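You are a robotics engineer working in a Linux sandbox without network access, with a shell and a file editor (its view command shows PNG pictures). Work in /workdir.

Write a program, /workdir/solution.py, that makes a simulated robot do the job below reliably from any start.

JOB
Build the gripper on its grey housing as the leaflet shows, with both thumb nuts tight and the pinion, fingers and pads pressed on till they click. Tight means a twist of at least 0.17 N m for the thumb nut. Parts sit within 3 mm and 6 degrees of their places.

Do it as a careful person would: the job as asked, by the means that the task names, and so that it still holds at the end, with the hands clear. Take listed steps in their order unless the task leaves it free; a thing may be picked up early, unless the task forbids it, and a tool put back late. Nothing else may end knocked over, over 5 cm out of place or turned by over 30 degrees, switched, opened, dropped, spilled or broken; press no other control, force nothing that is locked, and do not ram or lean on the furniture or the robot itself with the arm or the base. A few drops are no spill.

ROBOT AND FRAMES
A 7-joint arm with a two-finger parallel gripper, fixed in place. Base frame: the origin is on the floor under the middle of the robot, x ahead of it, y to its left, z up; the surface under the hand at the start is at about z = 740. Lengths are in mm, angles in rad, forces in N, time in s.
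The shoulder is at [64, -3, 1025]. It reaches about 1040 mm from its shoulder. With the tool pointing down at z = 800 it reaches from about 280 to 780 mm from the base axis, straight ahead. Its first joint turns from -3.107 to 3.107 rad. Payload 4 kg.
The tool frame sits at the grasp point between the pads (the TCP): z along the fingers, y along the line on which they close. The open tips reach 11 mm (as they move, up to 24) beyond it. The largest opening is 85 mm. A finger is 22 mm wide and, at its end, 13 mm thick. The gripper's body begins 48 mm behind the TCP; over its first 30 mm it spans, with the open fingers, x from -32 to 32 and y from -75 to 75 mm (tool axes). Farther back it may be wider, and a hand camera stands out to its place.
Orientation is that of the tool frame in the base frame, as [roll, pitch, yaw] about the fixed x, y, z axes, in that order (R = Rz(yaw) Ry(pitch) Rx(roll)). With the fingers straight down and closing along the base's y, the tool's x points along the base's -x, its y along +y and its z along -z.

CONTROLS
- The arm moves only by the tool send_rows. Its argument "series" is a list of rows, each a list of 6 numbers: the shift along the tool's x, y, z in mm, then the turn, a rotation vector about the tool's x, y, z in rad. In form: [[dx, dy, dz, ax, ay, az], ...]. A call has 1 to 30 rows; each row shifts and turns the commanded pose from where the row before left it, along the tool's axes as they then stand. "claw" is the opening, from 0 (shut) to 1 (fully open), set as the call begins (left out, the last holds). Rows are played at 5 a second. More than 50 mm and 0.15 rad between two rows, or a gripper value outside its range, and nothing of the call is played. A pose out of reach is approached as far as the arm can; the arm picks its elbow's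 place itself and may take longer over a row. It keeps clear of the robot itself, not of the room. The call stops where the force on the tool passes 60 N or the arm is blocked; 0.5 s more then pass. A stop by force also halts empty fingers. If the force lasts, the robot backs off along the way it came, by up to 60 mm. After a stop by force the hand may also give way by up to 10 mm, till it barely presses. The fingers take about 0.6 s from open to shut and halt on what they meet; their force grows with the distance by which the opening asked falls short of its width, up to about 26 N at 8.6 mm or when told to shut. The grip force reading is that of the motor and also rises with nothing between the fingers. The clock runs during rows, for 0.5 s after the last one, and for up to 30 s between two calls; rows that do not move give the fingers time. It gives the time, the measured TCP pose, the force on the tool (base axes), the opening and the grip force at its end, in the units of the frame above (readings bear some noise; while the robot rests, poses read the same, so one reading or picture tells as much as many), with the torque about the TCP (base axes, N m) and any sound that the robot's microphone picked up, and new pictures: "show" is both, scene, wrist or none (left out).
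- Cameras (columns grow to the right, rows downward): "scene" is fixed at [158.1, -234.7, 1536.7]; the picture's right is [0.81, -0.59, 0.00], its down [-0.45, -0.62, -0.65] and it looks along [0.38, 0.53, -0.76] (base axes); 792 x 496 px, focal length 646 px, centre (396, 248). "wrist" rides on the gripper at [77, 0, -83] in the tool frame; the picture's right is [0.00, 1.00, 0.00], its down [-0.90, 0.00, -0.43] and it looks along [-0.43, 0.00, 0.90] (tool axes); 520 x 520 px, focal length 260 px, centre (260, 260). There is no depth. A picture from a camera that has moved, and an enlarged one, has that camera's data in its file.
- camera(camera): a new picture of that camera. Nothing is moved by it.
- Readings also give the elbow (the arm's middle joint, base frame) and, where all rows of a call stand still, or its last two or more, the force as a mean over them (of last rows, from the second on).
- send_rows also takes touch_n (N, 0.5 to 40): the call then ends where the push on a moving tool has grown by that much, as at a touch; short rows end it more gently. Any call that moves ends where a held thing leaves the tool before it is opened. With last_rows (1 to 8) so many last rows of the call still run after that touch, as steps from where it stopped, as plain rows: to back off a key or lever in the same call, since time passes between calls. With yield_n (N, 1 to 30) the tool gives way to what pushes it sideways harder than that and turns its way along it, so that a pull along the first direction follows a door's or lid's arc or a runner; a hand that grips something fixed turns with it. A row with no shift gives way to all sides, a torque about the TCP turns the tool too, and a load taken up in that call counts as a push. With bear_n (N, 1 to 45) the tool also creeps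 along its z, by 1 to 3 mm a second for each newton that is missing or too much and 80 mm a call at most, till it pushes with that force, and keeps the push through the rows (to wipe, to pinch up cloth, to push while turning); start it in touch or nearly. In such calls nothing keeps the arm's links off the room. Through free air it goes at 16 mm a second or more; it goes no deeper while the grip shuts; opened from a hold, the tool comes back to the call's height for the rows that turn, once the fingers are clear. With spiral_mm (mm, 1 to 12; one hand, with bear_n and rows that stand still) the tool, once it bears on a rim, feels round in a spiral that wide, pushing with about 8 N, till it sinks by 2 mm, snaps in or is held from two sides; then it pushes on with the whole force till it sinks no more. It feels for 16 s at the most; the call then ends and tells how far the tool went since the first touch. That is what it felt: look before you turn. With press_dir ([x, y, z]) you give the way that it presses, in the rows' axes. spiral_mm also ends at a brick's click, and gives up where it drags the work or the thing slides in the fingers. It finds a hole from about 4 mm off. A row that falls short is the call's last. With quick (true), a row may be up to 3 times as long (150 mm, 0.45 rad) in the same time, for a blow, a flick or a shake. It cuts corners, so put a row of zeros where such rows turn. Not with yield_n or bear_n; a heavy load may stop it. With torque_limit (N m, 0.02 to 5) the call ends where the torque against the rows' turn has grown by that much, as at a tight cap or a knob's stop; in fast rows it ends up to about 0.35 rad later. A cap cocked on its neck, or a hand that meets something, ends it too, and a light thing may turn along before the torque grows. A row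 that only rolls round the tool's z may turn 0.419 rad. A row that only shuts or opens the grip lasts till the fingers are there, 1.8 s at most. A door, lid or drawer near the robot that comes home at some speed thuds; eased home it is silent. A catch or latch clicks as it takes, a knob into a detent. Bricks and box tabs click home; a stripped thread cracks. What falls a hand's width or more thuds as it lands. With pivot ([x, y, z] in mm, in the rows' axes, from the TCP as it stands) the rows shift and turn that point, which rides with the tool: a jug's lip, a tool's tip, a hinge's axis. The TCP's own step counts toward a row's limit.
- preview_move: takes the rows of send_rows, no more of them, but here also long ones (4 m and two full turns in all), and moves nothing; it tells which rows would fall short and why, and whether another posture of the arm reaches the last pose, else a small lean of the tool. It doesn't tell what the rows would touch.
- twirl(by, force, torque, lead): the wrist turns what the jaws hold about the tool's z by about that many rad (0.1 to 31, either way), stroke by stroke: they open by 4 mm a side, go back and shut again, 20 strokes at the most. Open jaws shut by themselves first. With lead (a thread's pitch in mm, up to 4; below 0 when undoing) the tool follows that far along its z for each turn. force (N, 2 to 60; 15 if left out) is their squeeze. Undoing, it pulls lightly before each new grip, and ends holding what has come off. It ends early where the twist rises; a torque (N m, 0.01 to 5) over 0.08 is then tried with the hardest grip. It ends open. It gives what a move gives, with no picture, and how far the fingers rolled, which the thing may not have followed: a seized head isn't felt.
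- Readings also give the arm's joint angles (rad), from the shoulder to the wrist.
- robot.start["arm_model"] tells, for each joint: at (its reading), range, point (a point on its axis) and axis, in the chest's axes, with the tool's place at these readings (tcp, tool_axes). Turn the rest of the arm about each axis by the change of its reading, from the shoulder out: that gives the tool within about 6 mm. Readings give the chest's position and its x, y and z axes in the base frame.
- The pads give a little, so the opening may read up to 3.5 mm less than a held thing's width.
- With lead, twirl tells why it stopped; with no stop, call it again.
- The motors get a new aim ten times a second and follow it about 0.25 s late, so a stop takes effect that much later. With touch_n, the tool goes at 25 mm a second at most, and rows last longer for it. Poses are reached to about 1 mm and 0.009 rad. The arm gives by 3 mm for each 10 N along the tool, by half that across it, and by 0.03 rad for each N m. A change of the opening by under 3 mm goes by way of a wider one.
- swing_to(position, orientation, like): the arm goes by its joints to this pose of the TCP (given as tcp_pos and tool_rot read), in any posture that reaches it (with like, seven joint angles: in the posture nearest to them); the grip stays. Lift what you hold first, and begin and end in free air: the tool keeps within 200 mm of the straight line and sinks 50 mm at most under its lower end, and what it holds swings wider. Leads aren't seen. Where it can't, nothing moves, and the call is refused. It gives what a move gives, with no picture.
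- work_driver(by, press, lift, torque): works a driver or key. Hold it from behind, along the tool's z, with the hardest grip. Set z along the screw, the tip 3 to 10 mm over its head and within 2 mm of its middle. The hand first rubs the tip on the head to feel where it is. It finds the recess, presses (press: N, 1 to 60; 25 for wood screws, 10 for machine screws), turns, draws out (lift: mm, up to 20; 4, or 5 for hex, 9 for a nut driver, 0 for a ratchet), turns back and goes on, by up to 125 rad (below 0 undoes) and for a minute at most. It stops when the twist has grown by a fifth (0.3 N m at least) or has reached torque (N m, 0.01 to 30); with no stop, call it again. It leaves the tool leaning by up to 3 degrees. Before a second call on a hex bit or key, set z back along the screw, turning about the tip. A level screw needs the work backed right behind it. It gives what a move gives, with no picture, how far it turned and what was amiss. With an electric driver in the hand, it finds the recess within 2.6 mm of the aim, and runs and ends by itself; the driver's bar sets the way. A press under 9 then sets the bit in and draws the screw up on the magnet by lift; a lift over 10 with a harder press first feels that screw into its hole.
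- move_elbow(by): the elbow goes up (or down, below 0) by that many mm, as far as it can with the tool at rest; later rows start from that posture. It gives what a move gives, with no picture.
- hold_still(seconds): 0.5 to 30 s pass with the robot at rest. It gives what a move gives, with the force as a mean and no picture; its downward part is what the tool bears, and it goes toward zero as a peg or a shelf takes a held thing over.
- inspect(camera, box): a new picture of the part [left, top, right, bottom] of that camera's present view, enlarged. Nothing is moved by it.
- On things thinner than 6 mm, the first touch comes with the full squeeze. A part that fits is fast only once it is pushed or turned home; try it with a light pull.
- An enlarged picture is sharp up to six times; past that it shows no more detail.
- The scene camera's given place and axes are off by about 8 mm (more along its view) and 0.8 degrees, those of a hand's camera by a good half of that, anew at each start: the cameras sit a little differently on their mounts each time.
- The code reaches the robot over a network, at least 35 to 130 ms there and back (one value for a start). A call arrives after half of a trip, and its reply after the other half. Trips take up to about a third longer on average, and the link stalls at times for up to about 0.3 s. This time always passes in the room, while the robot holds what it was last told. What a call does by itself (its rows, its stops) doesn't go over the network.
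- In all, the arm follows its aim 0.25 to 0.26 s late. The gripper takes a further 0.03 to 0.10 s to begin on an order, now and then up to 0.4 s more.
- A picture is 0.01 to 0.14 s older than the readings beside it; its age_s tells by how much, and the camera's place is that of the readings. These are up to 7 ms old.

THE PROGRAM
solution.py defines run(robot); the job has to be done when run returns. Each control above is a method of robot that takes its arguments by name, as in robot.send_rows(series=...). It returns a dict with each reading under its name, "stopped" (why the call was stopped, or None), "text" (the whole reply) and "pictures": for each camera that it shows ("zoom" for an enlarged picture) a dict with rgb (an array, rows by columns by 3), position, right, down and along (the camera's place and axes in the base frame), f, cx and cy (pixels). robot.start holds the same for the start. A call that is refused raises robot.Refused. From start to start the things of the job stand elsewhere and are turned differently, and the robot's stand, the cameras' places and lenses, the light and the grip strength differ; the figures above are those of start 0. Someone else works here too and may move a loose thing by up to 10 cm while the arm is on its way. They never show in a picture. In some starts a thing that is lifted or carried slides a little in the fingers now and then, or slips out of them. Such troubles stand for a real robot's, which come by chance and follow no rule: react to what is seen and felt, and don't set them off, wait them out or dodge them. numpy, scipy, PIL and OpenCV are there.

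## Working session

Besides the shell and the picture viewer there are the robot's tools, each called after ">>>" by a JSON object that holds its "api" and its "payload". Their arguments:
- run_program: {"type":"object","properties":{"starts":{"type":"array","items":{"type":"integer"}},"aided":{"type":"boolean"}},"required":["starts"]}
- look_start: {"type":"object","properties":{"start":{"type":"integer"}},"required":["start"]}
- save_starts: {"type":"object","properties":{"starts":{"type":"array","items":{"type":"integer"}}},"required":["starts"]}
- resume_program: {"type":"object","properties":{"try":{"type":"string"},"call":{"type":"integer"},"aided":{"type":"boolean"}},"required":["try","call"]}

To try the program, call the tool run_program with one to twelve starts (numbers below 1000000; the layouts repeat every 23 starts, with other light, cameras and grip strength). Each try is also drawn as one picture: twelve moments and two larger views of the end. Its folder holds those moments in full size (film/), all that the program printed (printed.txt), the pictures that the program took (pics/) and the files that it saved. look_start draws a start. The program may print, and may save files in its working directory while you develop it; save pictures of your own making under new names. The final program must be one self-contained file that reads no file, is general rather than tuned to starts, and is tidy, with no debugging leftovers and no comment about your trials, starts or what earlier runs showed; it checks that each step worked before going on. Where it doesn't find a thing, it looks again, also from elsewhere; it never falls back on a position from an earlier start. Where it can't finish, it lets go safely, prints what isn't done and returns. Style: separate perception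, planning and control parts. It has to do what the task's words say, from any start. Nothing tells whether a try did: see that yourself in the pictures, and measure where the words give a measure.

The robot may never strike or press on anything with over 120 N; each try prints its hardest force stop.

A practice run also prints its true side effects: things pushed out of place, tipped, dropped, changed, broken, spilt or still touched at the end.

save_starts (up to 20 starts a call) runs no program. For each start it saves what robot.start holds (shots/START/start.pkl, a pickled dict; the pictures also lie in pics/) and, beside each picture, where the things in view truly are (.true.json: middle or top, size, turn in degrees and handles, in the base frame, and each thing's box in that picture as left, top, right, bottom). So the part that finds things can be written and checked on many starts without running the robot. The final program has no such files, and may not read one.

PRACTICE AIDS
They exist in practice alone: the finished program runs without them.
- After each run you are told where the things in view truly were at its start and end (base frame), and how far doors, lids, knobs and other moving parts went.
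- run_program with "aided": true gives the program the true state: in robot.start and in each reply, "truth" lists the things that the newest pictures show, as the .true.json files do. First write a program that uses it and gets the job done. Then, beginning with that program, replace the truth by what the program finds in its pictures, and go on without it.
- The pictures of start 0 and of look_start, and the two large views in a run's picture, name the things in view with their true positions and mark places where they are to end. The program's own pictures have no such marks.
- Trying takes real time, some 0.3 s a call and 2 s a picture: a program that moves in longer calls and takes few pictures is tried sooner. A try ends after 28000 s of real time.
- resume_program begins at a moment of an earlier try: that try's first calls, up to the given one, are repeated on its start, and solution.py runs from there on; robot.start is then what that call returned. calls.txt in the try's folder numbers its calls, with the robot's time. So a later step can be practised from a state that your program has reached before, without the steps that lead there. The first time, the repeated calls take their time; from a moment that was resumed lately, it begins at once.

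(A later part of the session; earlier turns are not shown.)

```bash
cd /workdir; cat src/40_arm.py src/50_job.py
```

```text
# ----------------------------------------------------------------------------
# Control: the arm
# ----------------------------------------------------------------------------

STILL = [0.0] * 6
GIVE = np.array([0.2, 0.2, 0.55])


class Dropped(Trouble):
    """The held part has left the fingers."""


class Refusal(Trouble):
    """The robot would not make a move, and nothing has moved."""


class Arm:
    """Moves and readings. `T` is the measured tool pose and `aim` the commanded one."""

    def __init__(self, robot):
        self.robot, self.kinematics = robot, Kinematics(robot.start)
        self.sounds = []
        self._read(robot.start)
        self.aim = self.T
        picture = robot.start["pictures"]["wrist"]
        self.mount = inverse(self.T) @ stated_camera(picture)
        self.lens = View(picture, self.T @ self.mount)

    def _read(self, reply):
        self.T = pose(reply["tcp_pos"], Rotation.from_euler("xyz", reply["tool_rot"]).as_matrix())
        self.opening, self.joints = reply["opening"], np.array(reply["joint angles"])
        self.force = np.array(reply.get("mean force", reply["force"]))
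        self.text = reply["text"]
        self.sounds += re.findall(r"\w+", " ".join(re.findall(r"heard: (.*)", self.text)))

    def _call(self, control, end, **arguments):
        """Make a call that leaves the commanded pose at `end` if it is known; why it stopped."""
        try:
            reply = getattr(self.robot, control)(**arguments)
        except self.robot.Refused as refusal:
            raise Refusal(f"{control} was refused: {refusal}") from None
        self._read(reply)
        stopped = reply["stopped"]
        if end is None or stopped:
            end = self.T @ pose(-GIVE * (self.T[:3, :3].T @ self.force))
        self.aim = end
        if stopped and "left the tool" in stopped:
            raise Dropped("the part slipped out of the fingers")
        return stopped

    def send(self, rows, end=None, **options):
        return self._call("send_rows", end, series=np.round(rows, 5).tolist(), **options)

    def follow(self, poses, speed=200.0, rate=0.7, rest=0, **options):
        """Go straight through the poses, in mm/s and rad/s at most, then rest some rows."""
        way = [self.aim]
        for goal in poses:
            start = way[-1]
            shift, spin = (goal - start)[:3, 3], turn_vector(inverse(start) @ goal)
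            count = int(5 * max(np.linalg.norm(shift) / speed, np.linalg.norm(spin) / rate)) + 1
            way += [shifted(start, shift * share) @ pose(R=turn(spin * share))
                    for share in np.arange(1, count + 1) / count]
        way += [way[-1]] * rest
        for first in range(0, len(way) - 1, 30):
            leg = way[first:first + 31]
            steps = [inverse(a) @ b for a, b in zip(leg, leg[1:])]
            stopped = self.send([np.r_[T[:3, 3], turn_vector(T)] for T in steps],
                                None if "bear_n" in options else leg[-1], **options)
            if stopped:
                return stopped
        return None

    def glide(self, poses, speed=200.0, **options):
        """Follow poses through what should be free air."""
        stopped = self.follow(poses, speed, **options)
        miss = distance(self.T, self.aim)
        if stopped or miss > 5:
            self.aim = self.T
        if stopped or miss > 15:
            raise Trouble(f"a move did not get through ({stopped or 'it fell short'})")

    def swing(self, T):
        """Go to a pose by the joints, which lands more exactly than rows do."""
        like = self.kinematics.posture(T)
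        angles = Rotation.from_matrix(T[:3, :3]).as_euler("xyz")
        try:
            stopped = self._call("swing_to", T, position=T[:3, 3].tolist(),
                                 orientation=angles.tolist(), like=like.tolist())
        except Refusal:
            if not is_near(self.T, T, 20, 0.3):
                raise
            stopped = self.follow([T], 30, rest=1)
        if stopped:
            raise Trouble(f"a move did not get through ({stopped})")

    def grip(self, opening):
        self.send([STILL], self.aim, claw=float(np.clip(opening / FULL_OPENING, 0, 1)))

    def twirl(self, by, torque):
        """Screw down what is between the fingers; how far they rolled, and why they stopped."""
        stopped = self._call("twirl", None, by=float(by), torque=torque, lead=THREAD_PITCH)
        rolled = re.search(r"fingers rolled: (\S+)", self.text)
        return abs(float(rolled[1])) if rolled else by, stopped

    def picture(self, points=None):
        """A picture of the hand camera: all of its view, or enlarged round the points."""
        camera = self.T @ self.mount
        if points is None:
            picture = self.robot.camera(camera="wrist")["pictures"]["wrist"]
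        else:
            pixels = self.lens.project(points, camera)
            low, high, size = pixels.min(0), pixels.max(0), self.lens.size.min()
            side = int(np.clip((high - low).max(), size / 6, size))
            corner = np.clip(np.rint((low + high - side) / 2), 0, self.lens.size - side)
            window = [int(v) for v in (*corner, *(corner + side))]
            picture = self.robot.inspect(camera="wrist", box=window)["pictures"]["zoom"]
        return View(picture, camera, [(hand_model(round(self.opening))[0], self.T)])


# ----------------------------------------------------------------------------
# Control: the job
# ----------------------------------------------------------------------------

CALIBRATION_VIEWS = [
    Outlook(3.14, 250, (0, -0.55, 1)), Outlook(1.9, 220, lean=(0.4, 0)),
    Outlook(1.5, 250, (0, 0.55, 1)), Outlook(0.6, 220, Z, (0, -0.4)),
    Outlook(3.14, 250, (0, 0.55, 1)), Outlook(4.4, 220, lean=(-0.4, 0)),
    Outlook(4.8, 250, (0, -0.55, 1))]
OPPOSITE_VIEWS = [Outlook(np.pi + k * 1.57, 190, (-0.42, 0, 1)) for k in (1, -1)]
ROUND_VIEWS = [(0, (-0.05, 0, 1))] + [(yaw, (-0.42, 0, 1)) for yaw in (0, 1.9, -1.9)]
SURVEY_PLACES = [(0, 0), (270, 0), (-270, 0), (-200, 130), (200, 130), (200, -130), (-200, -130),
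                 (-450, 0), (450, 0)]
TRIES_PER_PART, PLACES_TO_SEARCH = 16, 14
TIGHTENING_TORQUE = 0.26


class GiveUp(Exception):
    """The job can't be finished."""


class Assembler:
    """Fits the parts one by one, looking afresh after every step and every mishap."""

    def __init__(self, robot):
        self.robot, self.arm = robot, Arm(robot)
        self.scene = Scene(self.arm.picture)
        self.planner = Planner(self.arm.kinematics, self.scene)
        self.load = self.just_seen = None

    def build(self):
        self.find_housing()
        self.survey()
        for part in self.planner.hemmed_in():
            self.attempt(self.shift, part)
        for part in self.scene.parts:
            for _ in range(TRIES_PER_PART):
                if not part.placed:
                    self.attempt(self.fetch, part)
                if part.placed:
                    self.attempt(self.finish, part)
                if part.done:
                    break
            else:
                raise GiveUp(f"the {part.name} could not be fitted")

    def attempt(self, step, *arguments):
        """Do a step; after a mishap, get the hand empty and clear for the next one."""
        for _ in range(4):
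            try:
                return step(*arguments)
            except Trouble as trouble:
                print(f"Trouble: {trouble}.")
                if isinstance(trouble, Dropped):
                    self.lose_load()
                step, arguments = self.clear_hand, ()
        raise GiveUp("the hand could not be got clear")

    def fetch(self, part):
        """Put a part on its mate, or else bring it to where or how it can be taken for that."""
        if part.base and part.base is not self.just_seen:
            self.true_up(part.base)
        self.locate(part)
        on_mate = self.scene.is_on_mate(part)
        if on_mate and not part.fastening and self.scene.is_seated(part):
            part.placed = True
            return
        move = self.planner.fitting(part, part.T)
        if not move:
            self.shift(part, located=True)
        elif on_mate and is_near(part.T, move.end, part.entry + 3, 0.1):
            self.take(part, move.grasp)
            self.put_on(part, move.end, lined_up=True)
        else:
            self.pick(part, move.grasp)
            self.put_on(part, move.end)

    def shift(self, part, waiting=(), located=False):
        """Move a loose part to a free place, or else a neighbour that is in the way of that."""
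        if not located:
            self.locate(part)
        move = self.planner.shifting(part, waiting)
        blocker = self.planner.blocker(part, move, waiting)
        if blocker:
            self.shift(blocker, (*waiting, part))
        elif move:
            self.pick(part, move.grasp)
            self.set_down(move.end)
        else:
            part.sure = False
            part.doubts.append(part.T)
            raise Trouble(f"there is no way to take the {part.name}")

    def finish(self, part):
        if part.fastening == "screw":
            self.tighten(part)
        part.placed = part.done = self.true_up(part) and self.scene.is_seated(part)
        part.tumbled = not part.done
        if not part.done:
            raise Trouble(f"the {part.name} does not sit right")

    # Moving about

    def travel(self, goal):
        """Go up, across and down to a pose near the bench or the assembly."""
        arm, planner, opening = self.arm, self.planner, self.arm.opening
        climb = planner.above(arm.aim, opening, self.load)
        descent = planner.above(goal, opening, self.load)[::-1]
        way = climb[3::3] + climb[-1:]
        if self.load or not planner.may_swing(climb[-1], descent[0], opening):
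            way += planner.crossing(climb[-1], descent[0], opening, self.load)
        if len(way) > 1 or len(climb) > 1:
            arm.glide(way, 160 if self.load else 240)
        arm.swing(descent[0])
        if len(descent) > 1:
            arm.glide(descent[3::3] + [goal], touch_n=8)

    def look_from(self, point, wish):
        goal = self.planner.outlook(point, wish, self.arm.mount, self.arm.opening)
        if goal is not None:
            self.travel(goal)
        return goal is not None

    def clear_hand(self):
        """Put down whatever is held, and rise clear."""
        if self.load:
            self.arm.glide([shifted(self.arm.aim, 20 * Z)])
            place = self.planner.resting_place(self.load, self.arm.opening)
            if place is None:
                raise Trouble("there is nowhere to put the part down")
            part = self.load.part
            self.set_down(place)
            part.sure, part.tumbled = False, True
        self.arm.glide(self.planner.above(self.arm.aim, self.arm.opening)[::-3][::-1])

    def withdraw(self):
        """End with the hand empty and well above the bench."""
        arm = self.arm
        with contextlib.suppress(GiveUp):
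            if self.scene.H is not None:
                self.attempt(self.clear_hand)
        with contextlib.suppress(Trouble):
            if self.load:
                arm.follow([shifted(arm.aim, Z * (self.scene.bench - arm.aim[2, 3]))], touch_n=3)
                self.release()
        with contextlib.suppress(Trouble):
            arm.glide([self.planner.raised(arm.aim)], 100)

    # Looking

    def find_housing(self):
        """Find the housing, and calibrate the hand camera on it."""
        arm, scene = self.arm, self.scene
        picture = self.robot.start["pictures"]["scene"]
        guess = spot_housing(View(picture, stated_camera(picture)))
        places = [550 * turn(Z * angle) @ X for angle in (0, 0.6, -0.6, 1.2, -1.2)]
        arm.grip(20)
        for place in places if guess is None else [guess[:3, 3]] + places:
            arm.swing(self.planner.overhead(place))
            if not scene.look_for_housing():
                continue
            shots = []
            for wish in CALIBRATION_VIEWS:
                if self.look_from(apply(scene.H, CHANNEL_Z * Z), wish):
                    shots.append((arm.picture(apply(scene.H, 1.1 * HOUSING.corners)), arm.T))
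            mount = scene.settle_housing(shots, arm.mount)
            if mount is not None:
                arm.mount = mount
                return
            arm.glide([self.planner.overhead(arm.T[:3, 3])])
        raise GiveUp("the housing was not found")

    def survey(self):
        """Look over the bench till every part is found."""
        for i, place in enumerate(SURVEY_PLACES):
            if i >= 3 and all(part.sure for part in self.scene.parts):
                return
            self.attempt(self.look_over, apply(self.scene.H, (*place, 0)), Outlook(np.pi, 400))

    def look_over(self, point, wish):
        """A wide view of a point, after noting what it shows; None if there is none to be had."""
        return self.scene.look_round() if self.look_from(point, wish) else None

    def look_closely(self, part):
        """Look at a loose part from its best side; whether it is there."""
        goal = self.planner.best_outlook(part, self.arm.mount, self.arm.opening)
        if goal is not None:
            self.travel(goal)
            self.scene.look_round()
        return part.sure and (goal is None or self.scene.confirm(part) is not False)

    def locate(self, part):
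        """Look for a loose part where it was last, then round there, then all over the bench."""
        scene, tried = self.scene, []
        if part.sure and self.look_closely(part):
            return
        last = apply(scene.H, DECK_Z * Z) if part.T is None else part.place
        for point in [last] + [apply(scene.H, (*place, 0)) for place in SURVEY_PLACES]:
            suspects = [last] * (point is last)
            for yaw in (0, 1.5, -1.5):
                view = self.look_over(point, Outlook(np.pi + yaw, 340, (-0.25, 0, 1)))
                if part.sure and self.look_closely(part):
                    return
                suspects += scene.suspects(part, view) if view else []
            places = [place for place in voted(suspects, part.leeway, point)
                      if np.linalg.norm(place - point) < 220]
            for place in places + scene.hideouts(part, last):
                if len(tried) < PLACES_TO_SEARCH and not any(
                        np.linalg.norm(place - other) < 0.6 * part.leeway for other in tried):
                    tried.append(place)
                    if self.look_all_round(part, place):
                        return
        raise GiveUp(f"the {part.name} was not found")

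    def look_all_round(self, part, place):
        """Whether the part lies near a place, in any way."""
        wishes = [Outlook(np.pi + yaw, 200 + part.shape.radius, ray) for yaw, ray in ROUND_VIEWS]
        views = [self.scene.view_round(part, place)
                 for wish in wishes if self.look_from(place, wish)]
        return len(views) > 1 and self.scene.identify(part, place, views)

    def examine(self, part):
        """Measure a part on the assembly from two sides; whether it was seen there."""
        top = apply(part.T, part.shape.middle * LEVEL + (part.shape.high[2] - 8) * Z)
        wishes = OPPOSITE_VIEWS[::1 if self.arm.joints[6] > 0 else -1]
        views = [self.scene.close_view(part, part.T, 6)
                 for wish in wishes if self.look_from(top, wish)]
        self.just_seen = part
        return self.scene.on_seat(part, views)

    def check_load(self):
        """See how the held part sits in the fingers now."""
        part, G = self.load
        if self.arm.opening < 2:
            raise Dropped(f"the {part.name} is no longer in the fingers")
        seen = self.scene.in_hand(part, G, self.arm.T)
        if seen is not None:
            self.load = Load(part, seen)

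    def lose_load(self):
        """Take a dropped part to be on its mate if it was over that, else somewhere below."""
        if self.load:
            (part, G), self.load = self.load, None
            part.T, part.sure, part.tumbled = self.arm.T @ G, False, True
            seat = max(part.alike(self.planner.seat(part)),
                       key=lambda T: np.trace(inverse(T) @ part.T))
            part.T = seat if np.hypot(*(part.T - seat)[:2, 3]) < 8 \
                else shifted(part.T, Z * (self.scene.bench - part.T[2, 3]))

    # Taking and putting down

    def take(self, part, grasp):
        arm, planned = self.arm, part.T
        back = pose(-grasp.approach * Z)
        arm.grip(grasp.opening)
        self.travel(part.T @ inverse(grasp.before) @ back)
        if self.scene.confirm(part) is False or not is_near(part.T, planned, 5, 0.35):
            part.mishaps.append(grasp.before)
            raise Trouble(f"the {part.name} is not where it was seen")
        tool = part.T @ inverse(grasp.before)
        arm.swing(tool @ back)
        fault = None
        if arm.follow([tool], 25, rest=1, touch_n=5) and (inverse(tool) @ arm.T)[2, 3] < -2.5:
            fault = "met something on the way to"
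        else:
            G = shifted(grasp.G, (inverse(arm.T) @ part.T - grasp.before)[:3, 3] * (X + Z))
            arm.grip(0)
            if not grasp.width - 4 < arm.opening < max(grasp.width + 2, grasp.opening - 12):
                fault = "did not close as planned on"
                arm.grip(grasp.opening)
        if fault:
            part.mishaps.append(grasp.before)
            arm.glide([tool @ back])
            raise Trouble(f"the fingers {fault} the {part.name}")
        self.load, part.doubts, part.mishaps = Load(part, G), [], []

    def pick(self, part, grasp):
        self.take(part, grasp)
        freed = shifted(self.arm.aim, grasp.escape + 2 * Z)
        if grasp.escape.any():
            self.arm.glide([shifted(self.arm.aim, 2 * Z), freed], 40)
        self.arm.glide([shifted(freed, 23 * Z)], 80)

    def set_down(self, T):
        part = self.load.part
        self.travel(shifted(T, 15 * Z) @ inverse(self.load.G))
        self.check_load()
        self.arm.follow([shifted(T, -4 * Z) @ inverse(self.load.G)], 12, touch_n=3)
        self.release()
        part.T = part.settled(T)
        part.tumbled = tilt_of(part.T) > 0.05

    def release(self):
        """Ease the push, open the fingers and draw back."""
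        arm, (part, G) = self.arm, self.load
        for _ in range(3):
            if arm.force[2] > 3.5:
                arm.follow([shifted(arm.aim, Z * GIVE[2] * (arm.force[2] - 2))], 20, rest=1)
        part.T, self.load = arm.T @ G, None
        arm.grip(arm.opening + RELEASE_SLACK)
        arm.glide([arm.aim @ pose(-25 * Z)], 80)

    # Fitting

    def height_over(self, seat):
        return (self.arm.T @ self.load.G - seat)[2, 3]

    def put_on(self, part, seat, lined_up=False):
        """Bring the held part home, trying again a little to each side if it doesn't go."""
        self.just_seen = None
        for offset in ((0, 0), (0, 0), (0, 1), (0, -1), (1.2, 0), (-1.2, 0)):
            if not lined_up:
                self.line_up(part, seat @ pose((*offset, 0)))
            if self.insert(part, seat):
                part.placed = True
                self.release()
                return
            rise, lined_up = part.entry + 6 - self.height_over(seat), False
            self.arm.glide([shifted(self.arm.T, max(rise, 3) * Z)], 30)
        raise Trouble(f"the {part.name} did not go on")

    def line_up(self, part, seat):
        self.travel(shifted(seat, (part.entry + 10) * Z) @ inverse(self.load.G))
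        self.check_load()
        tool = seat @ inverse(self.load.G)
        if not self.planner.can_leave(part, tool, self.arm.opening, 0.5):
            raise Trouble(f"the {part.name} has slid too far in the fingers")
        self.arm.swing(shifted(tool, (part.entry + 3) * Z))

    def insert(self, part, seat):
        """Lower the held part on to its mate; whether it went home, or a nut took the thread."""
        arm = self.arm
        bottom = shifted(arm.aim, -Z * (self.height_over(seat) + 3))
        arm.sounds.clear()
        arm.follow([bottom], 12, touch_n=3)
        if part.fastening == "screw":
            return self.start_thread(seat)
        if self.height_over(seat) > 2 and "snap" not in arm.sounds:
            arm.follow([bottom], 10, touch_n=4)
        if self.height_over(seat) > 3 and part.shape.radius < 50:
            arm.send([STILL] * 5, bear_n=10, spiral_mm=3)
        if part.fastening is None:
            return self.height_over(seat) < 2
        for force in (8, 14, 22):
            if "snap" not in arm.sounds and self.height_over(seat) < 4:
                arm.send([STILL] * 8, bear_n=force)
        return "snap" in arm.sounds

    def start_thread(self, seat):
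        """Turn the held nut under a light push; whether it then holds against a light pull."""
        arm = self.arm
        arm.follow([turned(arm.aim, -Z * 3.0, seat[:3, 3])], bear_n=4)
        arm.follow([shifted(arm.T, 4.5 * Z)], 10, rest=3)
        holds = arm.force[2] < -2
        if holds:
            arm.follow([shifted(arm.aim, -4 * Z)], 10, rest=1)
        return holds

    def tighten(self, nut):
        """Run a started nut down its thread till the twist has twice risen well past the mark."""
        arm, seat, tool = self.arm, self.planner.seat(nut), self.planner.twirling(nut)
        arm.grip(nut.grips[0].width + 12)
        self.travel(shifted(tool, 15 * Z))
        arm.swing(shifted(tool, 15 * Z))
        arm.glide([tool], touch_n=6)
        left, rises = 2 * np.pi * max(0.0, (nut.T - seat)[2, 3]) / THREAD_PITCH, 0
        for _ in range(10):
            by = 1.5 if rises else np.clip(left + 6, 6, 31)
            rolled, stopped = arm.twirl(by, TIGHTENING_TORQUE)
            left, rises = left - rolled, rises + ("twist" in (stopped or ""))
            if rises == 2:
                break
        nut.T = seat
        arm.glide([shifted(arm.aim, 25 * Z)])
        if rises < 2:
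            nut.placed, nut.tumbled = self.examine(nut), True
            raise Trouble(f"the {nut.name} did not get tight")

    def true_up(self, part):
        """Measure a placed part, and bring it back if the gears have run off; whether it's seen."""
        for _ in range(3):
            if not self.examine(part):
                return False
            motion = self.scene.run_off(part)
            plan = motion is not None and self.planner.fitting(part, part.T)
            if not plan:
                break
            self.take(part, plan.grasp)
            self.arm.follow([inverse(motion) @ self.arm.aim], 5, rate=0.1, rest=2, touch_n=12)
            self.release()
        return True


def run(robot):
    assembler = Assembler(robot)
    try:
        assembler.build()
    except (GiveUp, Trouble) as reason:
        print(f"Stopped: {reason}.")
    finally:
        assembler.withdraw()
        missing = [part.name for part in assembler.scene.parts if not part.done]
        print("Not done: " + ", ".join(missing) if missing else "The gripper is built.")
```

```bash
cd /workdir; cat dev/sum.sh; dev/sum.sh 029_start1 190 70; dev/sum.sh 029_start5 190 70
```

```text
#!/bin/bash
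# sum.sh RUN : drops and troubles only
for d in /workdir/runs/$1*; do echo "--- $(basename $d)"; grep -E "HARNESS (drop|truth)|identify|Trouble|shifting|Stopped|left the tool$|^Not done|^The gr|^cpu|Error" $d/log.txt | grep -v "^    #" | grep -v "^Trouble: the part slipped" | sed -E 's/views=//; s/HARNESS //; s/\.0([],])/\1/g; s/thumb nut at the/nut/' | cut -c1-${2:-150} | head -${3:-40}; done
--- 029_start1
  shifting servo 1.8s (39.8, 54, 1.99, 'tilt', 14, 14, 'esc', [0, 0, 0], 'let', 0, [244, 454, 740])
  shifting cover 7.4s (19.5, 26, 5.86, 'tilt', 14, 14, 'esc', [0, 0, 0], 'let', 0, [80, 565, 740])
  drop at [60.7, 569.5, 831.1]
  identify cover True at [78, 590, 744] 4 n=15 6s 0.85/0.80/0.98 ([75.9, 564.5, 744.1], -89, 0, False) d038_ident_cover
  truth [([76, 564, 744], 91, 0, [-475, -169, 4])]
  drop at [587.9, 291.9, 889.5]
  identify nut blue end True at [579, 275, 829] 4 n=14 4s 0.90/0.92/1.00 ([575.3, 271.2, 829.8], -143, 1, True) d044_ident_thumb_nut_a
  truth [([575, 271, 830], -109, 0, [85, -24, 90]), ([580, 59, 747], -176, 0, [238, -170, 7])]
  shifting blue finger 2.1s (22, 36, 1.74, 'tilt', 7, 7, 'esc', [0, 0, 0], 'let', 0, [267, 444, 740])
  shifting sensor pad 2.7s (31, 45, 1.1, 'tilt', 14, 14, 'esc', [0, 0, 0], 'let', 0, [514, 184, 740])
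  drop at [558.6, 320.2, 949.2]
  identify sensor pad True at [560, 323, 915] 4 n=15 6s 0.90/0.94/1.00 ([558.8, 320.6, 905.5], -45, 0, True) d073_ident_sensor_pad
  truth [([559, 321, 906], -45, 0, [38, 0, 166])]
The gripper is built.
cpu 108
--- 029_start5
  shifting pinion 5.4s (16.1, 30, 2.85, 'tilt', 14, 14, 'esc', [0, 0, 0], 'let', 0, [386, 332, 740])
  drop at [521.2, 219.8, 882.6]
  identify cover True at [520, 226, 815] 4 n=15 9s 0.77/0.75/0.92 ([522.3, 219.2, 819.4], -90, 0, True) d039_ident_cover
  truth [([523, 219, 819], -90, 0, [1, 1, 79])]
  drop at [521.3, 300.2, 877.4]
  identify nut red end True at [720, 257, 747] 4 n=15 4s 0.93/0.93/0.99 ([719.4, 256.5, 747.3], 5, 179, True) d047_ident_thumb_nut_a
  truth [([719, 257, 747], 67, 180, [-37, 197, 7]), ([522, 140, 830], -4, 0, [80, 0, 90])]
  shifting nut red end 11.3s (24.6, 39, 2.4, 'tilt', 34, 57, 'esc', [0, 0, 0], 'let', 90, [658, 142, 753])
  shifting nut red end 6.1s (24.6, 39, 0.56, 'tilt', 0, 47, 'esc', [0, 0, 0], 'let', 43, [656, 144, 746])
  drop at [521.7, 182.3, 948.3]
  identify sensor pad True at [524, 183, 916] 4 n=15 6s 0.91/0.96/1.00 ([522.2, 182.5, 906.2], 90, 0, True) d072_ident_sensor_pad
  truth [([522, 182, 906], 90, 0, [38, 0, 166])]
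The gripper is built.
cpu 127
```

>>> {"api": "run_program", "payload": {"starts": [3,7,9], "aided": true}}

```text
start 3: the program ran to its end; ended at 1217 s after 343 calls; force stops 0; side effects: none; picture: runs/030_start3/film.png
truly, at the start (base frame, mm): servo middle [423.0, 500.0, 764.0], turned 45.0 degrees; slotted cover middle [632.0, 248.0, 744.0], turned -92.0 degrees; toothed rack middle [661.0, 417.0, 757.0], turned 26.0 degrees; toothed rack middle [459.0, 99.0, 757.0], turned -44.0 degrees; pinion middle [527.0, 494.0, 749.0], turned 90.0 degrees; gripper finger middle [589.0, 590.0, 783.0], turned 88.0 degrees; rubber pad middle [700.0, 212.0, 752.0], turned 3.0 degrees; thumb nut middle [641.0, 100.0, 747.0], turned -14.0 degrees; gripper finger middle [513.0, 414.0, 783.0], turned 109.0 degrees; sensor pad middle [545.0, 124.0, 752.0], turned 159.0 degrees; thumb nut middle [392.0, 244.0, 747.0], turned 14.0 degrees
truly, at the end (base frame, mm): servo middle [522.0, 280.0, 790.0], turned -90.0 degrees; slotted cover middle [522.0, 270.0, 819.0], turned -90.0 degrees; toothed rack middle [512.0, 270.0, 821.0], turned -90.0 degrees; toothed rack middle [532.0, 270.0, 821.0], turned 90.0 degrees; pinion middle [522.0, 270.0, 816.0], turned 64.0 degrees; gripper finger middle [589.0, 590.0, 783.0], turned 88.0 degrees; rubber pad middle [700.0, 212.0, 752.0], turned 3.0 degrees; thumb nut middle [522.0, 190.0, 830.0], turned 49.0 degrees; gripper finger middle [537.0, 318.0, 836.0], turned 175.0 degrees; sensor pad middle [545.0, 124.0, 752.0], turned 159.0 degrees; thumb nut middle [522.0, 350.0, 830.0], turned 60.0 degrees; leaflet middle [862.0, 301.0, 873.0], turned -89.0 degrees
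Stopped: NO WAY GUARD
Not done: blue finger, red finger, sensor pad, rubber pad
cpu 129

start 7: the program ran to its end; ended at 1504 s after 479 calls; force stops 0; side effects: none; picture: runs/030_start7/film.png
truly, at the start (base frame, mm): servo middle [546.0, -46.0, 764.0], turned 17.0 degrees; slotted cover middle [734.0, -267.0, 744.0], turned 29.0 degrees; toothed rack middle [487.0, -161.0, 757.0], turned 146.0 degrees; toothed rack middle [385.0, -206.0, 757.0], turned 145.0 degrees; pinion middle [730.0, -82.0, 749.0], turned -139.0 degrees; gripper finger middle [900.0, -142.0, 783.0], turned 78.0 degrees; rubber pad middle [618.0, -103.0, 752.0], turned 171.0 degrees; thumb nut middle [434.0, -326.0, 747.0], turned 83.0 degrees; gripper finger middle [320.0, -285.0, 783.0], turned -176.0 degrees; sensor pad middle [580.0, -446.0, 752.0], turned -72.0 degrees; thumb nut middle [498.0, -476.0, 747.0], turned 179.0 degrees
truly, at the end (base frame, mm): servo middle [603.0, -206.0, 790.0], turned -135.0 degrees; slotted cover middle [595.0, -214.0, 819.0], turned 45.0 degrees; toothed rack middle [588.0, -206.0, 821.0], turned -135.0 degrees; toothed rack middle [603.0, -221.0, 821.0], turned 45.0 degrees; pinion middle [596.0, -213.0, 816.0], turned -161.0 degrees; gripper finger middle [622.0, -187.0, 867.0], turned 45.0 degrees; rubber pad middle [622.0, -187.0, 904.0], turned 45.0 degrees; thumb nut middle [652.0, -157.0, 830.0], turned 168.0 degrees; gripper finger middle [569.0, -240.0, 867.0], turned -135.0 degrees; sensor pad middle [569.0, -240.0, 904.0], turned -135.0 degrees; thumb nut middle [539.0, -270.0, 830.0], turned -111.0 degrees; leaflet middle [799.0, -469.0, 873.0], turned -136.0 degrees
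The gripper is built.
cpu 157

start 9: the program ran to its end; ended at 655 s after 195 calls; force stops 0; side effects: none; picture: runs/030_start9/film.png
truly, at the start (base frame, mm): servo middle [481.0, 469.0, 764.0], turned -101.0 degrees; slotted cover middle [768.0, 317.0, 744.0], turned 99.0 degrees; toothed rack middle [581.0, 525.0, 757.0], turned 55.0 degrees; toothed rack middle [461.0, -60.0, 757.0], turned -105.0 degrees; pinion middle [681.0, 212.0, 749.0], turned -47.0 degrees; gripper finger middle [500.0, 211.0, 783.0], turned -35.0 degrees; rubber pad middle [522.0, 326.0, 752.0], turned -172.0 degrees; thumb nut middle [654.0, -155.0, 747.0], turned -32.0 degrees; gripper finger middle [671.0, 368.0, 783.0], turned 33.0 degrees; sensor pad middle [536.0, -65.0, 752.0], turned 117.0 degrees; thumb nut middle [544.0, 159.0, 747.0], turned 115.0 degrees
truly, at the end (base frame, mm): servo middle [622.0, 180.0, 790.0], turned -90.0 degrees; slotted cover middle [768.0, 317.0, 744.0], turned 99.0 degrees; toothed rack middle [581.0, 525.0, 757.0], turned 55.0 degrees; toothed rack middle [590.0, 39.0, 757.0], turned -15.0 degrees; pinion middle [622.0, 170.0, 816.0], turned -38.0 degrees; gripper finger middle [500.0, 211.0, 783.0], turned -35.0 degrees; rubber pad middle [522.0, 326.0, 752.0], turned -172.0 degrees; thumb nut middle [654.0, -155.0, 747.0], turned -32.0 degrees; gripper finger middle [671.0, 368.0, 783.0], turned 33.0 degrees; sensor pad middle [536.0, -65.0, 752.0], turned 117.0 degrees; thumb nut middle [544.0, 159.0, 747.0], turned 115.0 degrees
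Stopped: the blue rack was not found.
Not done: blue rack, red rack, cover, thumb nut at the blue end, thumb nut at the red end, blue finger, red finger, sensor pad, rubber pad
cpu 295
```

```bash
cd /workdir; dev/sum.sh 030 190 40; grep -v "^    #" runs/030_start9/log.txt | sed -n '/== blue rack/,$p' | cut -c1-200 | head -70
```

```text
--- 030_start3
  identify servo True at [428, 510, 754] 4 n=24 24s 0.89/0.94/0.97 ([429.6, 513.5, 765], 45, 0, False) d015_ident_servo
  truth [([429, 514, 764], 45, 0, [-244, -93, 23])]
  drop at [519.6, 232.6, 960.5]
  identify blue finger True at [541, 337, 834] 4 n=15 12s 0.74/0.83/0.93 ([537.2, 317.8, 836.4], -5, 97, True) d048_ident_blue_finger
  truth [([589, 590, 783], 88, 0, [-320, 67, 42]), ([537, 318, 836], 175, 97, [-48, 15, 95])]
  shifting blue finger 0.7s None
  shifting blue finger 0.6s None
Trouble: there is no way to take the blue finger.
  identify blue finger True at [533, 318, 829] 4 n=12 4s 0.82/0.87/0.98 ([537.4, 317.6, 836.5], -5, 97, True) d049_ident_blue_finger
  truth [([589, 590, 783], 88, 0, [-320, 67, 42]), ([537, 318, 836], 175, 97, [-48, 15, 95])]
  shifting blue finger 0.2s None
  shifting blue finger 0.2s None
Trouble: there is no way to take the blue finger.
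  identify blue finger True at [533, 318, 829] 4 n=12 5s 0.81/0.87/0.98 ([537.3, 317.8, 836.8], 175, 97, True) d050_ident_blue_finger
  truth [([589, 590, 783], 88, 0, [-320, 67, 42]), ([537, 318, 836], 175, 97, [-48, 15, 95])]
  shifting blue finger 0.5s None
  shifting blue finger 0.4s None
Trouble: there is no way to take the blue finger.
  identify blue finger True at [533, 318, 829] 4 n=12 5s 0.74/0.80/0.98 ([537.3, 317.7, 836.5], 174, 97, True) d051_ident_blue_finger
  truth [([589, 590, 783], 88, 0, [-320, 67, 42]), ([537, 318, 836], 175, 97, [-48, 15, 95])]
  shifting blue finger 0.4s None
  shifting blue finger 0.3s None
Stopped: NO WAY GUARD
Not done: blue finger, red finger, sensor pad, rubber pad
cpu 129
--- 030_start7
  shifting rubber pad 3.1s (16.3, 30, 2.32, 'tilt', 14, 14, 'esc', [0, 0, 0], 'let', 0, [546, 59, 740])
  drop at [550.5, 59, 844]
  drop at [584.9, -224, 917.5]
  identify cover True at [598, -207, 815] 4 n=15 9s 0.79/0.77/0.93 ([595.1, -213.6, 818.3], 45, 1, True) d035_ident_cover
  truth [([595, -214, 819], 45, 0, [1, 0, 79])]
  drop at [538.7, -269.7, 866.2]
  identify nut blue end True at [538, -271, 832] 4 n=15 4s 0.87/0.88/1.00 ([538.8, -270.3, 836], -89, 2, True) d040_ident_thumb_nut_a
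  truth [([434, -326, 747], 83, 0, [194, -35, 7]), ([539, -270, 836], -87, 0, [80, 0, 96])]
  drop at [651.8, -156.5, 924.5]
  identify nut red end True at [652, -158, 832] 4 n=15 5s 0.86/0.92/1.00 ([652, -156.9, 836.1], 46, 4, True) d045_ident_thumb_nut_a
  truth [([652, -157, 836], -164, 0, [-80, 0, 96]), ([539, -270, 830], -111, 0, [80, 0, 90])]
  shifting red finger 1.5s (6, 20, 1.19, 'tilt', 34, 34, 'esc', [0, 0, 0], 'let', 0, [700, -18, 740])
  drop at [570.2, -283.8, 1000.3]
  identify sensor pad True at [572, -321, 748] 4 n=96 31s 0.87/0.90/0.94 ([573.3, -320.8, 751.7], 50, 0, False) d065_ident_sensor_pad
  truth [([573, -321, 752], -130, 0, [92, 60, 12])]
  identify rubber pad True at [561, 28, 748] 4 n=28 10s 0.89/0.94/1.00 ([560.5, 28.3, 751.7], -76, 0, False) d070_ident_rubber_pad
  truth [([561, 28, 752], 103, 0, [-146, -195, 12])]
The gripper is built.
cpu 157
--- 030_start9
  identify blue rack False at [580, 43, 757] 4 n=45 64s 0.59/0.56/0.89 False d026_ident_blue_rack
  truth [([581, 525, 757], 55, 0, [-355, -42, 16]), ([590, 39, 757], -15, 0, [131, -32, 16])]
  identify blue rack False at [622, 114, 815] 4 n=38 57s 0.19/0.24/0.49 False d027_ident_blue_rack
  truth [([581, 525, 757], 55, 0, [-355, -42, 16]), ([590, 39, 757], -15, 0, [131, -32, 16])]
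  identify blue rack False at [622, 226, 815] 4 n=35 56s 0.29/0.28/0.07 False d028_ident_blue_rack
  truth [([581, 525, 757], 55, 0, [-355, -42, 16]), ([590, 39, 757], -15, 0, [131, -32, 16])]
  identify blue rack False at [620, 759, 757] 4 n=32 52s 0.17/0.18/0.96 False d029_ident_blue_rack
  truth [([581, 525, 757], 55, 0, [-355, -42, 16]), ([590, 39, 757], -15, 0, [131, -32, 16])]
Stopped: the blue rack was not found.
Not done: blue rack, red rack, cover, nut blue end, thumb nut at the red end, blue finger, red finger, sensor pad, rubber pad
cpu 295
== blue rack (call 83, t=169, cpu 42)
  looked 0.3s unsure: []
  tell blue rack 0.82/0.89/0.69 n=2 0.3s ([461.5, -58.8, 757.8], -105, 0) [483, -271] d022_tell_blue_rack
  confirm blue rack True ([-1.36, 1.46, -0.0], [0.0, -0.0, 0.0])
  fitting blue rack 0.4s (15, 29, 28, 0.89, [0.0, 0.0, 0.0])
  tell blue rack 0.84/0.94/0.80 n=2 0.2s ([461.5, -59.6, 757.8], -106, 0) [535, -269] d023_tell_blue_rack
  confirm blue rack True ([0.82, 0.24, 0.0], [-0.0, 0.0, -0.002])
Trouble: the part slipped out of the fingers.
== blue rack (call 96, t=199, cpu 45)
  onseat pinion 0.90/0.93/1.00 views=2 off [-0.1, -0.29, 0.68] [0.1, -0.1, 0.4] d024_seat_pinion
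  tell thumb nut at the red end 0.57/0.73/1.00 n=2 0.7s ([543.8, 160.5, 747.8], 0, 0) [77, 75] d025_tell_thumb_nut_a
  confirm thumb nut at the red end True ([0.27, 1.24, -0.0], [-0.0, -0.0, 0.001])
  looked 1.0s unsure: ['blue rack']
  suspects blue rack [[574.0, 37.0, 757.0]]
  looked 0.2s unsure: ['blue rack']
  suspects blue rack [[573.0, 37.0, 757.0]]
  looked 0.2s unsure: ['blue rack']
  suspects blue rack [[573.0, 35.0, 757.0]]
  identify blue rack False at [580.0, 43.0, 757.0] views=4 n=45 64s 0.59/0.56/0.89 False d026_ident_blue_rack
  HARNESS truth [([581.0, 525.0, 757.0], 55.0, 0, [-355.0, -42.0, 16.0]), ([590.0, 39.0, 757.0], -15.0, 0, [131.0, -32.0, 16.0])]
  identify blue rack False at [622.0, 114.0, 815.0] views=4 n=38 57s 0.19/0.24/0.49 False d027_ident_blue_rack
  HARNESS truth [([581.0, 525.0, 757.0], 55.0, 0, [-355.0, -42.0, 16.0]), ([590.0, 39.0, 757.0], -15.0, 0, [131.0, -32.0, 16.0])]
  identify blue rack False at [622.0, 226.0, 815.0] views=4 n=35 56s 0.29/0.28/0.07 False d028_ident_blue_rack
  HARNESS truth [([581.0, 525.0, 757.0], 55.0, 0, [-355.0, -42.0, 16.0]), ([590.0, 39.0, 757.0], -15.0, 0, [131.0, -32.0, 16.0])]
  looked 0.3s unsure: ['blue rack']
  suspects blue rack [[585.0, 35.0, 757.0]]
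  looked 0.2s unsure: ['blue rack']
  suspects blue rack [[567.0, 43.0, 757.0]]
  looked 0.2s unsure: ['blue rack']
  suspects blue rack [[570.0, 39.0, 757.0]]
  looked 0.2s unsure: ['blue rack']
  suspects blue rack [[578.0, 33.0, 757.0]]
  looked 0.2s unsure: ['blue rack']
  suspects blue rack [[566.0, 38.0, 757.0]]
  looked 0.2s unsure: ['blue rack']
  suspects blue rack [[563.0, 39.0, 757.0]]
  looked 0.3s unsure: ['blue rack']
  suspects blue rack [[556.0, 52.0, 757.0]]
  looked 0.3s unsure: ['blue rack']
  suspects blue rack [[560.0, 50.0, 757.0]]
  looked 0.2s unsure: ['blue rack']
  suspects blue rack []
  looked 0.3s unsure: ['blue rack']
  suspects blue rack []
  looked 0.2s unsure: ['blue rack']
  suspects blue rack [[557.0, 58.0, 757.0]]
  looked 0.3s unsure: ['blue rack']
  suspects blue rack []
  looked 0.2s unsure: ['blue rack']
  suspects blue rack [[610.0, 26.0, 757.0]]
  looked 0.2s unsure: ['blue rack']
  suspects blue rack [[561.0, 44.0, 757.0]]
  looked 0.3s unsure: ['blue rack']
  suspects blue rack [[571.0, 37.0, 757.0]]
  looked 0.3s unsure: ['blue rack']
  suspects blue rack [[566.0, 37.0, 757.0]]
  looked 0.2s unsure: ['blue rack']
  suspects blue rack [[565.0, 39.0, 757.0]]
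  looked 0.2s unsure: ['blue rack']
  suspects blue rack [[572.0, 32.0, 757.0]]
  looked 0.3s unsure: ['blue rack']
  suspects blue rack [[561.0, 49.0, 757.0]]
  looked 0.3s unsure: ['blue rack']
  suspects blue rack []
  looked 0.3s unsure: ['blue rack']
  suspects blue rack []
  looked 0.2s unsure: ['blue rack']
  suspects blue rack []
  looked 0.3s unsure: ['blue rack']
  suspects blue rack [[620.0, 759.0, 757.0]]
```

```bash
cd /workdir; cat src/35_scene.py
```

```text
# ----------------------------------------------------------------------------
# Perception: what is where
# ----------------------------------------------------------------------------

FIXED = 1e-4
ON_BENCH = (5, 5, FIXED, FIXED, FIXED, 0.2)
ANYHOW = (5, 5, 5, 0.2, 0.2, 0.2)
LOOKS_LIKE = {"yellow": "brass", "brass": "yellow"}
STRICTLY = {"white": "bright", "black": "jet"}


def spot_housing(view):
    """The likeliest pose of the housing in a wide view, or None."""
    found = ColourMaps(view).spot(HOUSING, "grey", np.eye(4), np.arange(0, np.pi, 0.105),
                                  lambda p: 250 < np.hypot(*p[:2]) < 950, 6)
    for score, T in found[:3]:
        fit = fit_pose([view], HOUSING, T, (6, 6, 0, 0, 0, 0.08), ON_BENCH)
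        if fit and score > 0.45 and score + fit.share > 0.9:
            return fit.T
    return None


def turned_round(shape, T, axis=Z):
    return turned(T, axis * np.pi, apply(T, shape.middle))


def ranked(tries):
    """The things of (score, thing) pairs, the best first."""
    return [thing for _, thing in sorted(tries, key=lambda t: -t[0])]


def voted(places, radius, centre):
    """The middles of groups of places, the largest and the nearest to a centre first."""
    groups = [[other for other in places if np.linalg.norm(other - place) < radius]
              for place in places]
    return ranked((len(group) - np.linalg.norm(group[0] - centre) / 120, np.mean(group, axis=0))
                  for group in groups)


def best_fit(fits):
    return max(filter(None, fits), key=lambda fit: fit.merit, default=None)


def is_good(fit):
    """Whether a fit proves a pose: the less there was to see, the better it has to be."""
    return fit is not None and fit.shown > 0.35 \
        and fit.quality > 0.58 + 0.75 * max(0.0, 0.65 - fit.shown)


class Scene:
    """The housing, the parts and the ground. `camera(points)` gives the hand camera's view."""

    def __init__(self, camera):
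        self.camera, self.parts = camera, kit()
        self.H = self.terrain = None

    @property
    def bench(self):
        return self.H[2, 3]

    def look_for_housing(self):
        view = self.camera()
        self.H = spot_housing(view)
        if self.H is not None:
            self.terrain = Terrain(self.H)
            self.terrain.add(ColourMaps(view))
        return self.H is not None

    def settle_housing(self, shots, mount):
        """Measure the housing from (view, tool pose) pairs; gives the camera's mount, or None."""
        mount, fit, shares = calibrate(shots, mount, HOUSING, self.H)
        if len(shares) < 4 or np.median(shares) < 0.45:
            return None
        views = [view for view, _ in shots]
        fits = [Fit(T, [EdgeScan(view, HOUSING, T, 1) for view in views])
                for T in (fit.T, turned_round(HOUSING, fit.T))]
        self.H = best_fit(fits).T
        return mount

    def known(self, *but):
        return [part for part in self.parts if part.T is not None and part not in but]

    @contextlib.contextmanager
    def supposing(self, fitted=(), absent=()):
        """The scene as it would be with some parts on their seats and some taken away."""
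        kept = [(part.T, part.placed) for part in self.parts]
        for part in fitted:
            part.T, part.placed = self.H @ part.seat, True
        for part in absent:
            part.T = None
        try:
            yield
        finally:
            for part, state in zip(self.parts, kept):
                part.T, part.placed = state

    def screens(self, parts):
        return [(HOUSING, self.H)] + [(part.shape, part.T) for part in parts if part.sure]

    def close_view(self, part, T, margin):
        """An enlarged view of the part's place, with the other things marked as screens."""
        spokes = part.shape.corners - part.shape.middle
        return self._view_of(part, apply(T, part.shape.corners + margin * unit(spokes)))

    def _view_of(self, part, points):
        view = self.camera(points)
        view.screens += self.screens(self.known(part))
        return view

    # Parts that stand upright on the bench

    def look_round(self):
        """Take a wide view, notice in it which loose parts have moved, and find missing ones."""
        view = self.camera()
        loose = [part for part in self.parts if not (part.placed or part.tumbled)]
        maps = ColourMaps(view, self.screens(self.known(*loose)))
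        self.terrain.add(maps)
        for part in loose:
            if part.sure and self._seems_moved(part, maps):
                part.sure = self.confirm(part) is not False
        for part in sorted(loose, key=lambda part: -part.shape.radius):
            if not part.sure:
                self._seek(part, view)
        return view

    def _seems_moved(self, part, maps):
        points = apply(part.T, part.points)
        shown = maps.shows(points) & in_sight(maps.view.eye, points, self.screens(self.known(part)))
        if shown.mean() < 0.75:
            return False
        here, near = (maps.match(part.shape, part.colour, part.T, reach)[0] for reach in (2, 15))
        return here < max(0.3, near - 0.15)

    def _seek(self, part, view):
        """Spot a part by its colour and outline, and confirm it close up."""
        def wanted(place):
            near = part.T is None or np.hypot(*(place - part.place)[:2]) < 160
            return near and self.terrain.height(place[None])[0] < 60

        maps = ColourMaps(view, self.screens(self.known(part)))
        spots = maps.spot(part.shape, part.colour, part.upright, part.headings(), wanted, 5)
        for score, T in spots[:4]:
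            fit = score > 0.4 and self._tell_pose(part, shifted(T, Z * (self.bench - BENCH_Z)), 7)
            if fit and is_good(fit) and not (fit.quality < 0.78 and part.was_doubted(fit.T)):
                part.T, part.sure = fit.T, True
                return

    def _tell_pose(self, part, T, reach):
        """The fit near a guess or, if that is poor, a much better one at any heading near by."""
        view, place = self.close_view(part, T, 3 * reach), apply(T, part.shape.middle)
        fit = self._fit_on_bench(part, view, T, reach)
        if (fit and fit.quality > 0.72) or part.tumbled:
            return fit
        edges, upright = EdgeMap(view, place, 22, 1.5), shifted(part.upright, Z * self.bench)
        tries = [edges.match(part.shape, flat_pose(*place[:2], 0, yaw) @ upright)[0]
                 for yaw in part.headings()]
        other = best_fit(self._fit_on_bench(part, view, T, 3) for T in ranked(tries)[:2])
        return other if is_good(other) and (not fit or other.quality > fit.quality + 0.1) else fit

    def is_possible(self, part, T):
        """Whether the part would have room at that pose."""
        points, things = apply(T, part.points), self.screens(self.known(part))
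        if part.base and part.base.placed and is_near(T, self.H @ part.seat, part.entry + 3, np.pi):
            things = self.screens(self.known(part, part.base))
        return points[:, 2].min() > self.bench - 2.5 \
            and all(shape.gap(P, points, 0) > -3.5 for shape, P in things)

    def _fit_on_bench(self, part, view, T, reach):
        """The better fit near a pose on the bench: this way round, or the other."""
        spin = min(reach / part.shape.radius, np.inf if part.tumbled else part.period / 2)
        search = (reach, reach, 0, 0, 0, spin)
        fits = [fit_pose([view], part.shape, T, search, ON_BENCH)]
        if part.turns == 1 and not part.tumbled:
            other = turned_round(part.shape, fits[0].T if fits[0] else T)
            fits.append(fit_pose([view], part.shape, other, search, ON_BENCH))
        return best_fit(fit for fit in fits if fit and self.is_possible(part, fit.T))

    def confirm(self, part):
        """Measure a loose part again from close by; None if too little of it shows to tell."""
        fit = self._tell_pose(part, part.T, 4)
        if fit and fit.shown < 0.25:
            return None
        part.sure = bool(fit and fit.quality > 0.58)
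        if part.sure:
            part.T = fit.T
        else:
            part.doubts.append(part.T)
        return part.sure

    # Parts that have fallen, and may lie anyhow on anything

    def suspects(self, part, view):
        """Places, on the bench or on other things, where a wide view shows the part's colour."""
        height = min(part.shape.high - part.shape.low) / 2
        colours = part.colour, LOOKS_LIKE.get(part.colour)
        alike = self.screens(other for other in self.known(part) if other.colour in colours)
        maps = ColourMaps(view, alike[part.colour != "black":])
        seeds = maps.seeds(STRICTLY.get(part.colour, part.colour), 1.6 * part.shape.radius, height,
                           lambda place: self.terrain.height(place[None])[0] < 60, 2)
        rays = [unit(seed - view.eye) for seed in seeds]
        ranges = [range_to(view.eye, ray[None], self.screens(self.known(part)))[0] for ray in rays]
        return [view.eye + ray * (far - height) if far < np.inf else seed
                for seed, ray, far in zip(seeds, rays, ranges)]

    def hideouts(self, part, last):
        """Places along the top of the assembly, to search where the part's colour doesn't show."""
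        count = int(STUD_X / part.leeway) + 1
        places = [apply(self.H, (x, 0, DECK_Z))
                  for x in (np.arange(count) - (count - 1) / 2) * 2 * part.leeway]
        return sorted(places, key=lambda place: np.linalg.norm(place - last))

    def view_round(self, part, place):
        """An enlarged view of all of the part, wherever near the place it may lie."""
        spokes = (part.shape.radius + 0.7 * part.leeway) * np.vstack([np.eye(3), -np.eye(3)])
        return self._view_of(part, place + spokes)

    def identify(self, part, place, views):
        """Find the part's pose near a place from views of it from all sides; whether it's there."""
        guesses = [(T, np.eye(3), 4, 12) for T in (part.T, self.H @ part.seat) if T is not None
                   and np.linalg.norm(apply(T, part.shape.middle) - place) < 2 * part.leeway]
        sweeps = (guess for view in views[:2] for guess in self._sweep(part, place, view))
        fit = None
        for i, guess in enumerate(itertools.chain(guesses, sweeps)):
            fit = best_fit([fit, self._fit_anyhow(part, views, *guess)])
            if i + 1 >= len(guesses) and is_good(fit) and fit.quality > 0.72:
                break
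        if fit:
            flips = [turned_round(part.shape, fit.T, axis) for axis in fit.T[:3, :3].T]
            fit = best_fit([fit] + [self._fit_anyhow(part, views, T, T[:3, :3], 3, 14)
                                    for T in flips])
            sunk = self.bench - apply(fit.T, part.shape.corners)[:, 2].min()
            if sunk > -10:
                lying = part.settled(shifted(fit.T, sunk * Z))
                fit = best_fit([fit, self._fit_anyhow(part, views, lying, np.eye(3), 8, 1.5)])
        if is_good(fit):
            self._adopt(part, fit.T)
        return is_good(fit)

    def _adopt(self, part, T):
        if part.reversible and tilt_of(T) > np.pi / 2:
            T = turned_round(part.shape, T, T[:3, 0])
        part.sure, part.tumbled = True, tilt_of(T) > 0.06 or T[2, 3] > self.bench + 2.5
        part.T = T if part.tumbled else flat_pose(*T[:2, 3], self.bench, yaw_of(T))

    def _sweep(self, part, place, view):
        """Guesses to fit from: the poses, of all there are, that best match a view's edges."""
        edges, ray = EdgeMap(view, place, part.leeway, part.grain), unit(place - view.eye)
        rolls, tries, chosen = np.arange(0, 2 * np.pi, 0.75 * part.step), [], []
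        for aspect in part.aspects():
            R = turn(turning(aspect, -ray))
            matches = edges.match(part.shape, pose(place - R @ part.shape.middle, R), rolls, False)
            tries += sorted(matches, key=lambda t: -t[0])[:3]
        for T in ranked(tries)[:300]:
            if len(chosen) < 16 and not any(is_near(T, other, 8, 2 * part.step) for other in chosen):
                chosen.append(T)
        return [(T, turn(turning(Z, ray)), part.grain, 32) for T in chosen]

    def _fit_anyhow(self, part, views, T, axes, reach, depth):
        """The fit near a pose that is known least well along the last of the axes."""
        fits, spin = [], 0.8 * part.step
        for search in ((reach, reach, depth, 0, 0, 0), (0, 0, 0, spin, spin, spin),
                       (1.5, 1.5, 3, 0, 0, 0)):
            fit = fit_pose(views, part.shape, T, search, ANYHOW, axes)
            if fit is None or fit.quality < 0.25:
                break
            T = fit.T
            fits.append(fit)
        return best_fit(fit for fit in fits if self.is_possible(part, fit.T))

    # Parts in the hand and on the assembly

    def in_hand(self, part, G, tool):
        """The part's pose in the tool frame, where it may have slid from G; None if not seen."""
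        T, axes, radius = tool @ G, tool[:3, :3], part.shape.radius
        view, tips = self.close_view(part, T, 16), apply(tool, 16 * Z)
        steady = fit_pose([view], part.shape, T, (0, 0, 1.2, 0, 0, 0),
                          (0.3, 0.3, 1, 0.004, 0.004, 0.004), axes)
        spun = fit_pose([view], part.shape, T, (1, 1, 2, 0, 0, min(part.period / 2, 6 / radius)),
                        (1, 0.5, 2, 0.004, 0.004, 0.1), axes, pivot=tips)
        slid = [fit_pose([view], part.shape, shifted(T, depth * axes[:, 2]),
                         (6, 0, 6, 0, 9 / radius, 0), (2, 0.3, 4, 0.004, 0.1, 0.004), axes,
                         pivot=tips) for depth in (2, 13)]
        fits = [(fit.share - 0.12 * (fit is not steady), fit) for fit in (steady, spun, *slid)
                if fit and fit.shown > 0.2]
        _, fit = max(fits, key=lambda t: t[0], default=(0, None))
        return inverse(tool) @ fit.T if fit and fit.share > 0.5 else None

    def on_seat(self, part, views):
        """Measure a part on the assembly from several close views."""
        spin = min(part.period / 2, 2 / part.shape.radius) if part.turns < 3 else part.period / 2
        guesses = [part.T] + [turned_round(part.shape, part.T)] * (part.turns == 1)
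        fit = best_fit(fit_pose(views, part.shape, T, (5, 2, 2, 0, 0, spin),
                                (3, 3, 2, 0.006, 0.006, 0.1), self.H[:3, :3]) for T in guesses)
        part.sure = fit is not None and fit.share > 0.45
        if part.sure:
            part.T = fit.T
        return part.sure

    def error(self, part):
        """The motion, in the housing's frame, that leads from a part's seat to where it is."""
        motions = [inverse(self.H) @ T @ inverse(part.seat) for T in part.alike(part.T)]
        return max(motions, key=np.trace)

    def run_off(self, part):
        """The motion by which the gears have taken a part too far from its place, or None."""
        error = self.error(part)
        if part.name == "pinion":
            motion, excess = flat_pose(0, 0, 0, yaw_of(error)), abs(yaw_of(error)) / 0.05
        else:
            slide = (apply(error, part.seat[:3, 3]) - part.seat[:3, 3]) * X
            motion, excess = pose(slide), np.linalg.norm(slide) / 1.9
        return self.H @ motion @ inverse(self.H) if part.base and excess > 1 else None

    def is_on_mate(self, part):
        """Whether a part stands over its seat, no higher than where it meets its mate."""
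        shift = apply(self.error(part), part.seat[:3, 3]) - part.seat[:3, 3]
        return tilt_of(part.T) < 0.1 and np.hypot(*shift[:2]) < 3 and -3 < shift[2] < part.entry + 1

    def is_seated(self, part):
        error, middle = self.error(part), apply(part.seat, part.shape.middle)
        shift = apply(error, middle) - middle
        angle = tilt_of(error) if part.turns > 2 else np.linalg.norm(turn_vector(error))
        return np.hypot(*shift[:2]) < 2.4 and shift[2] < 2.8 and angle < 0.08
```

View /workdir/runs/030_start9/d026_ident_blue_rack.jpg

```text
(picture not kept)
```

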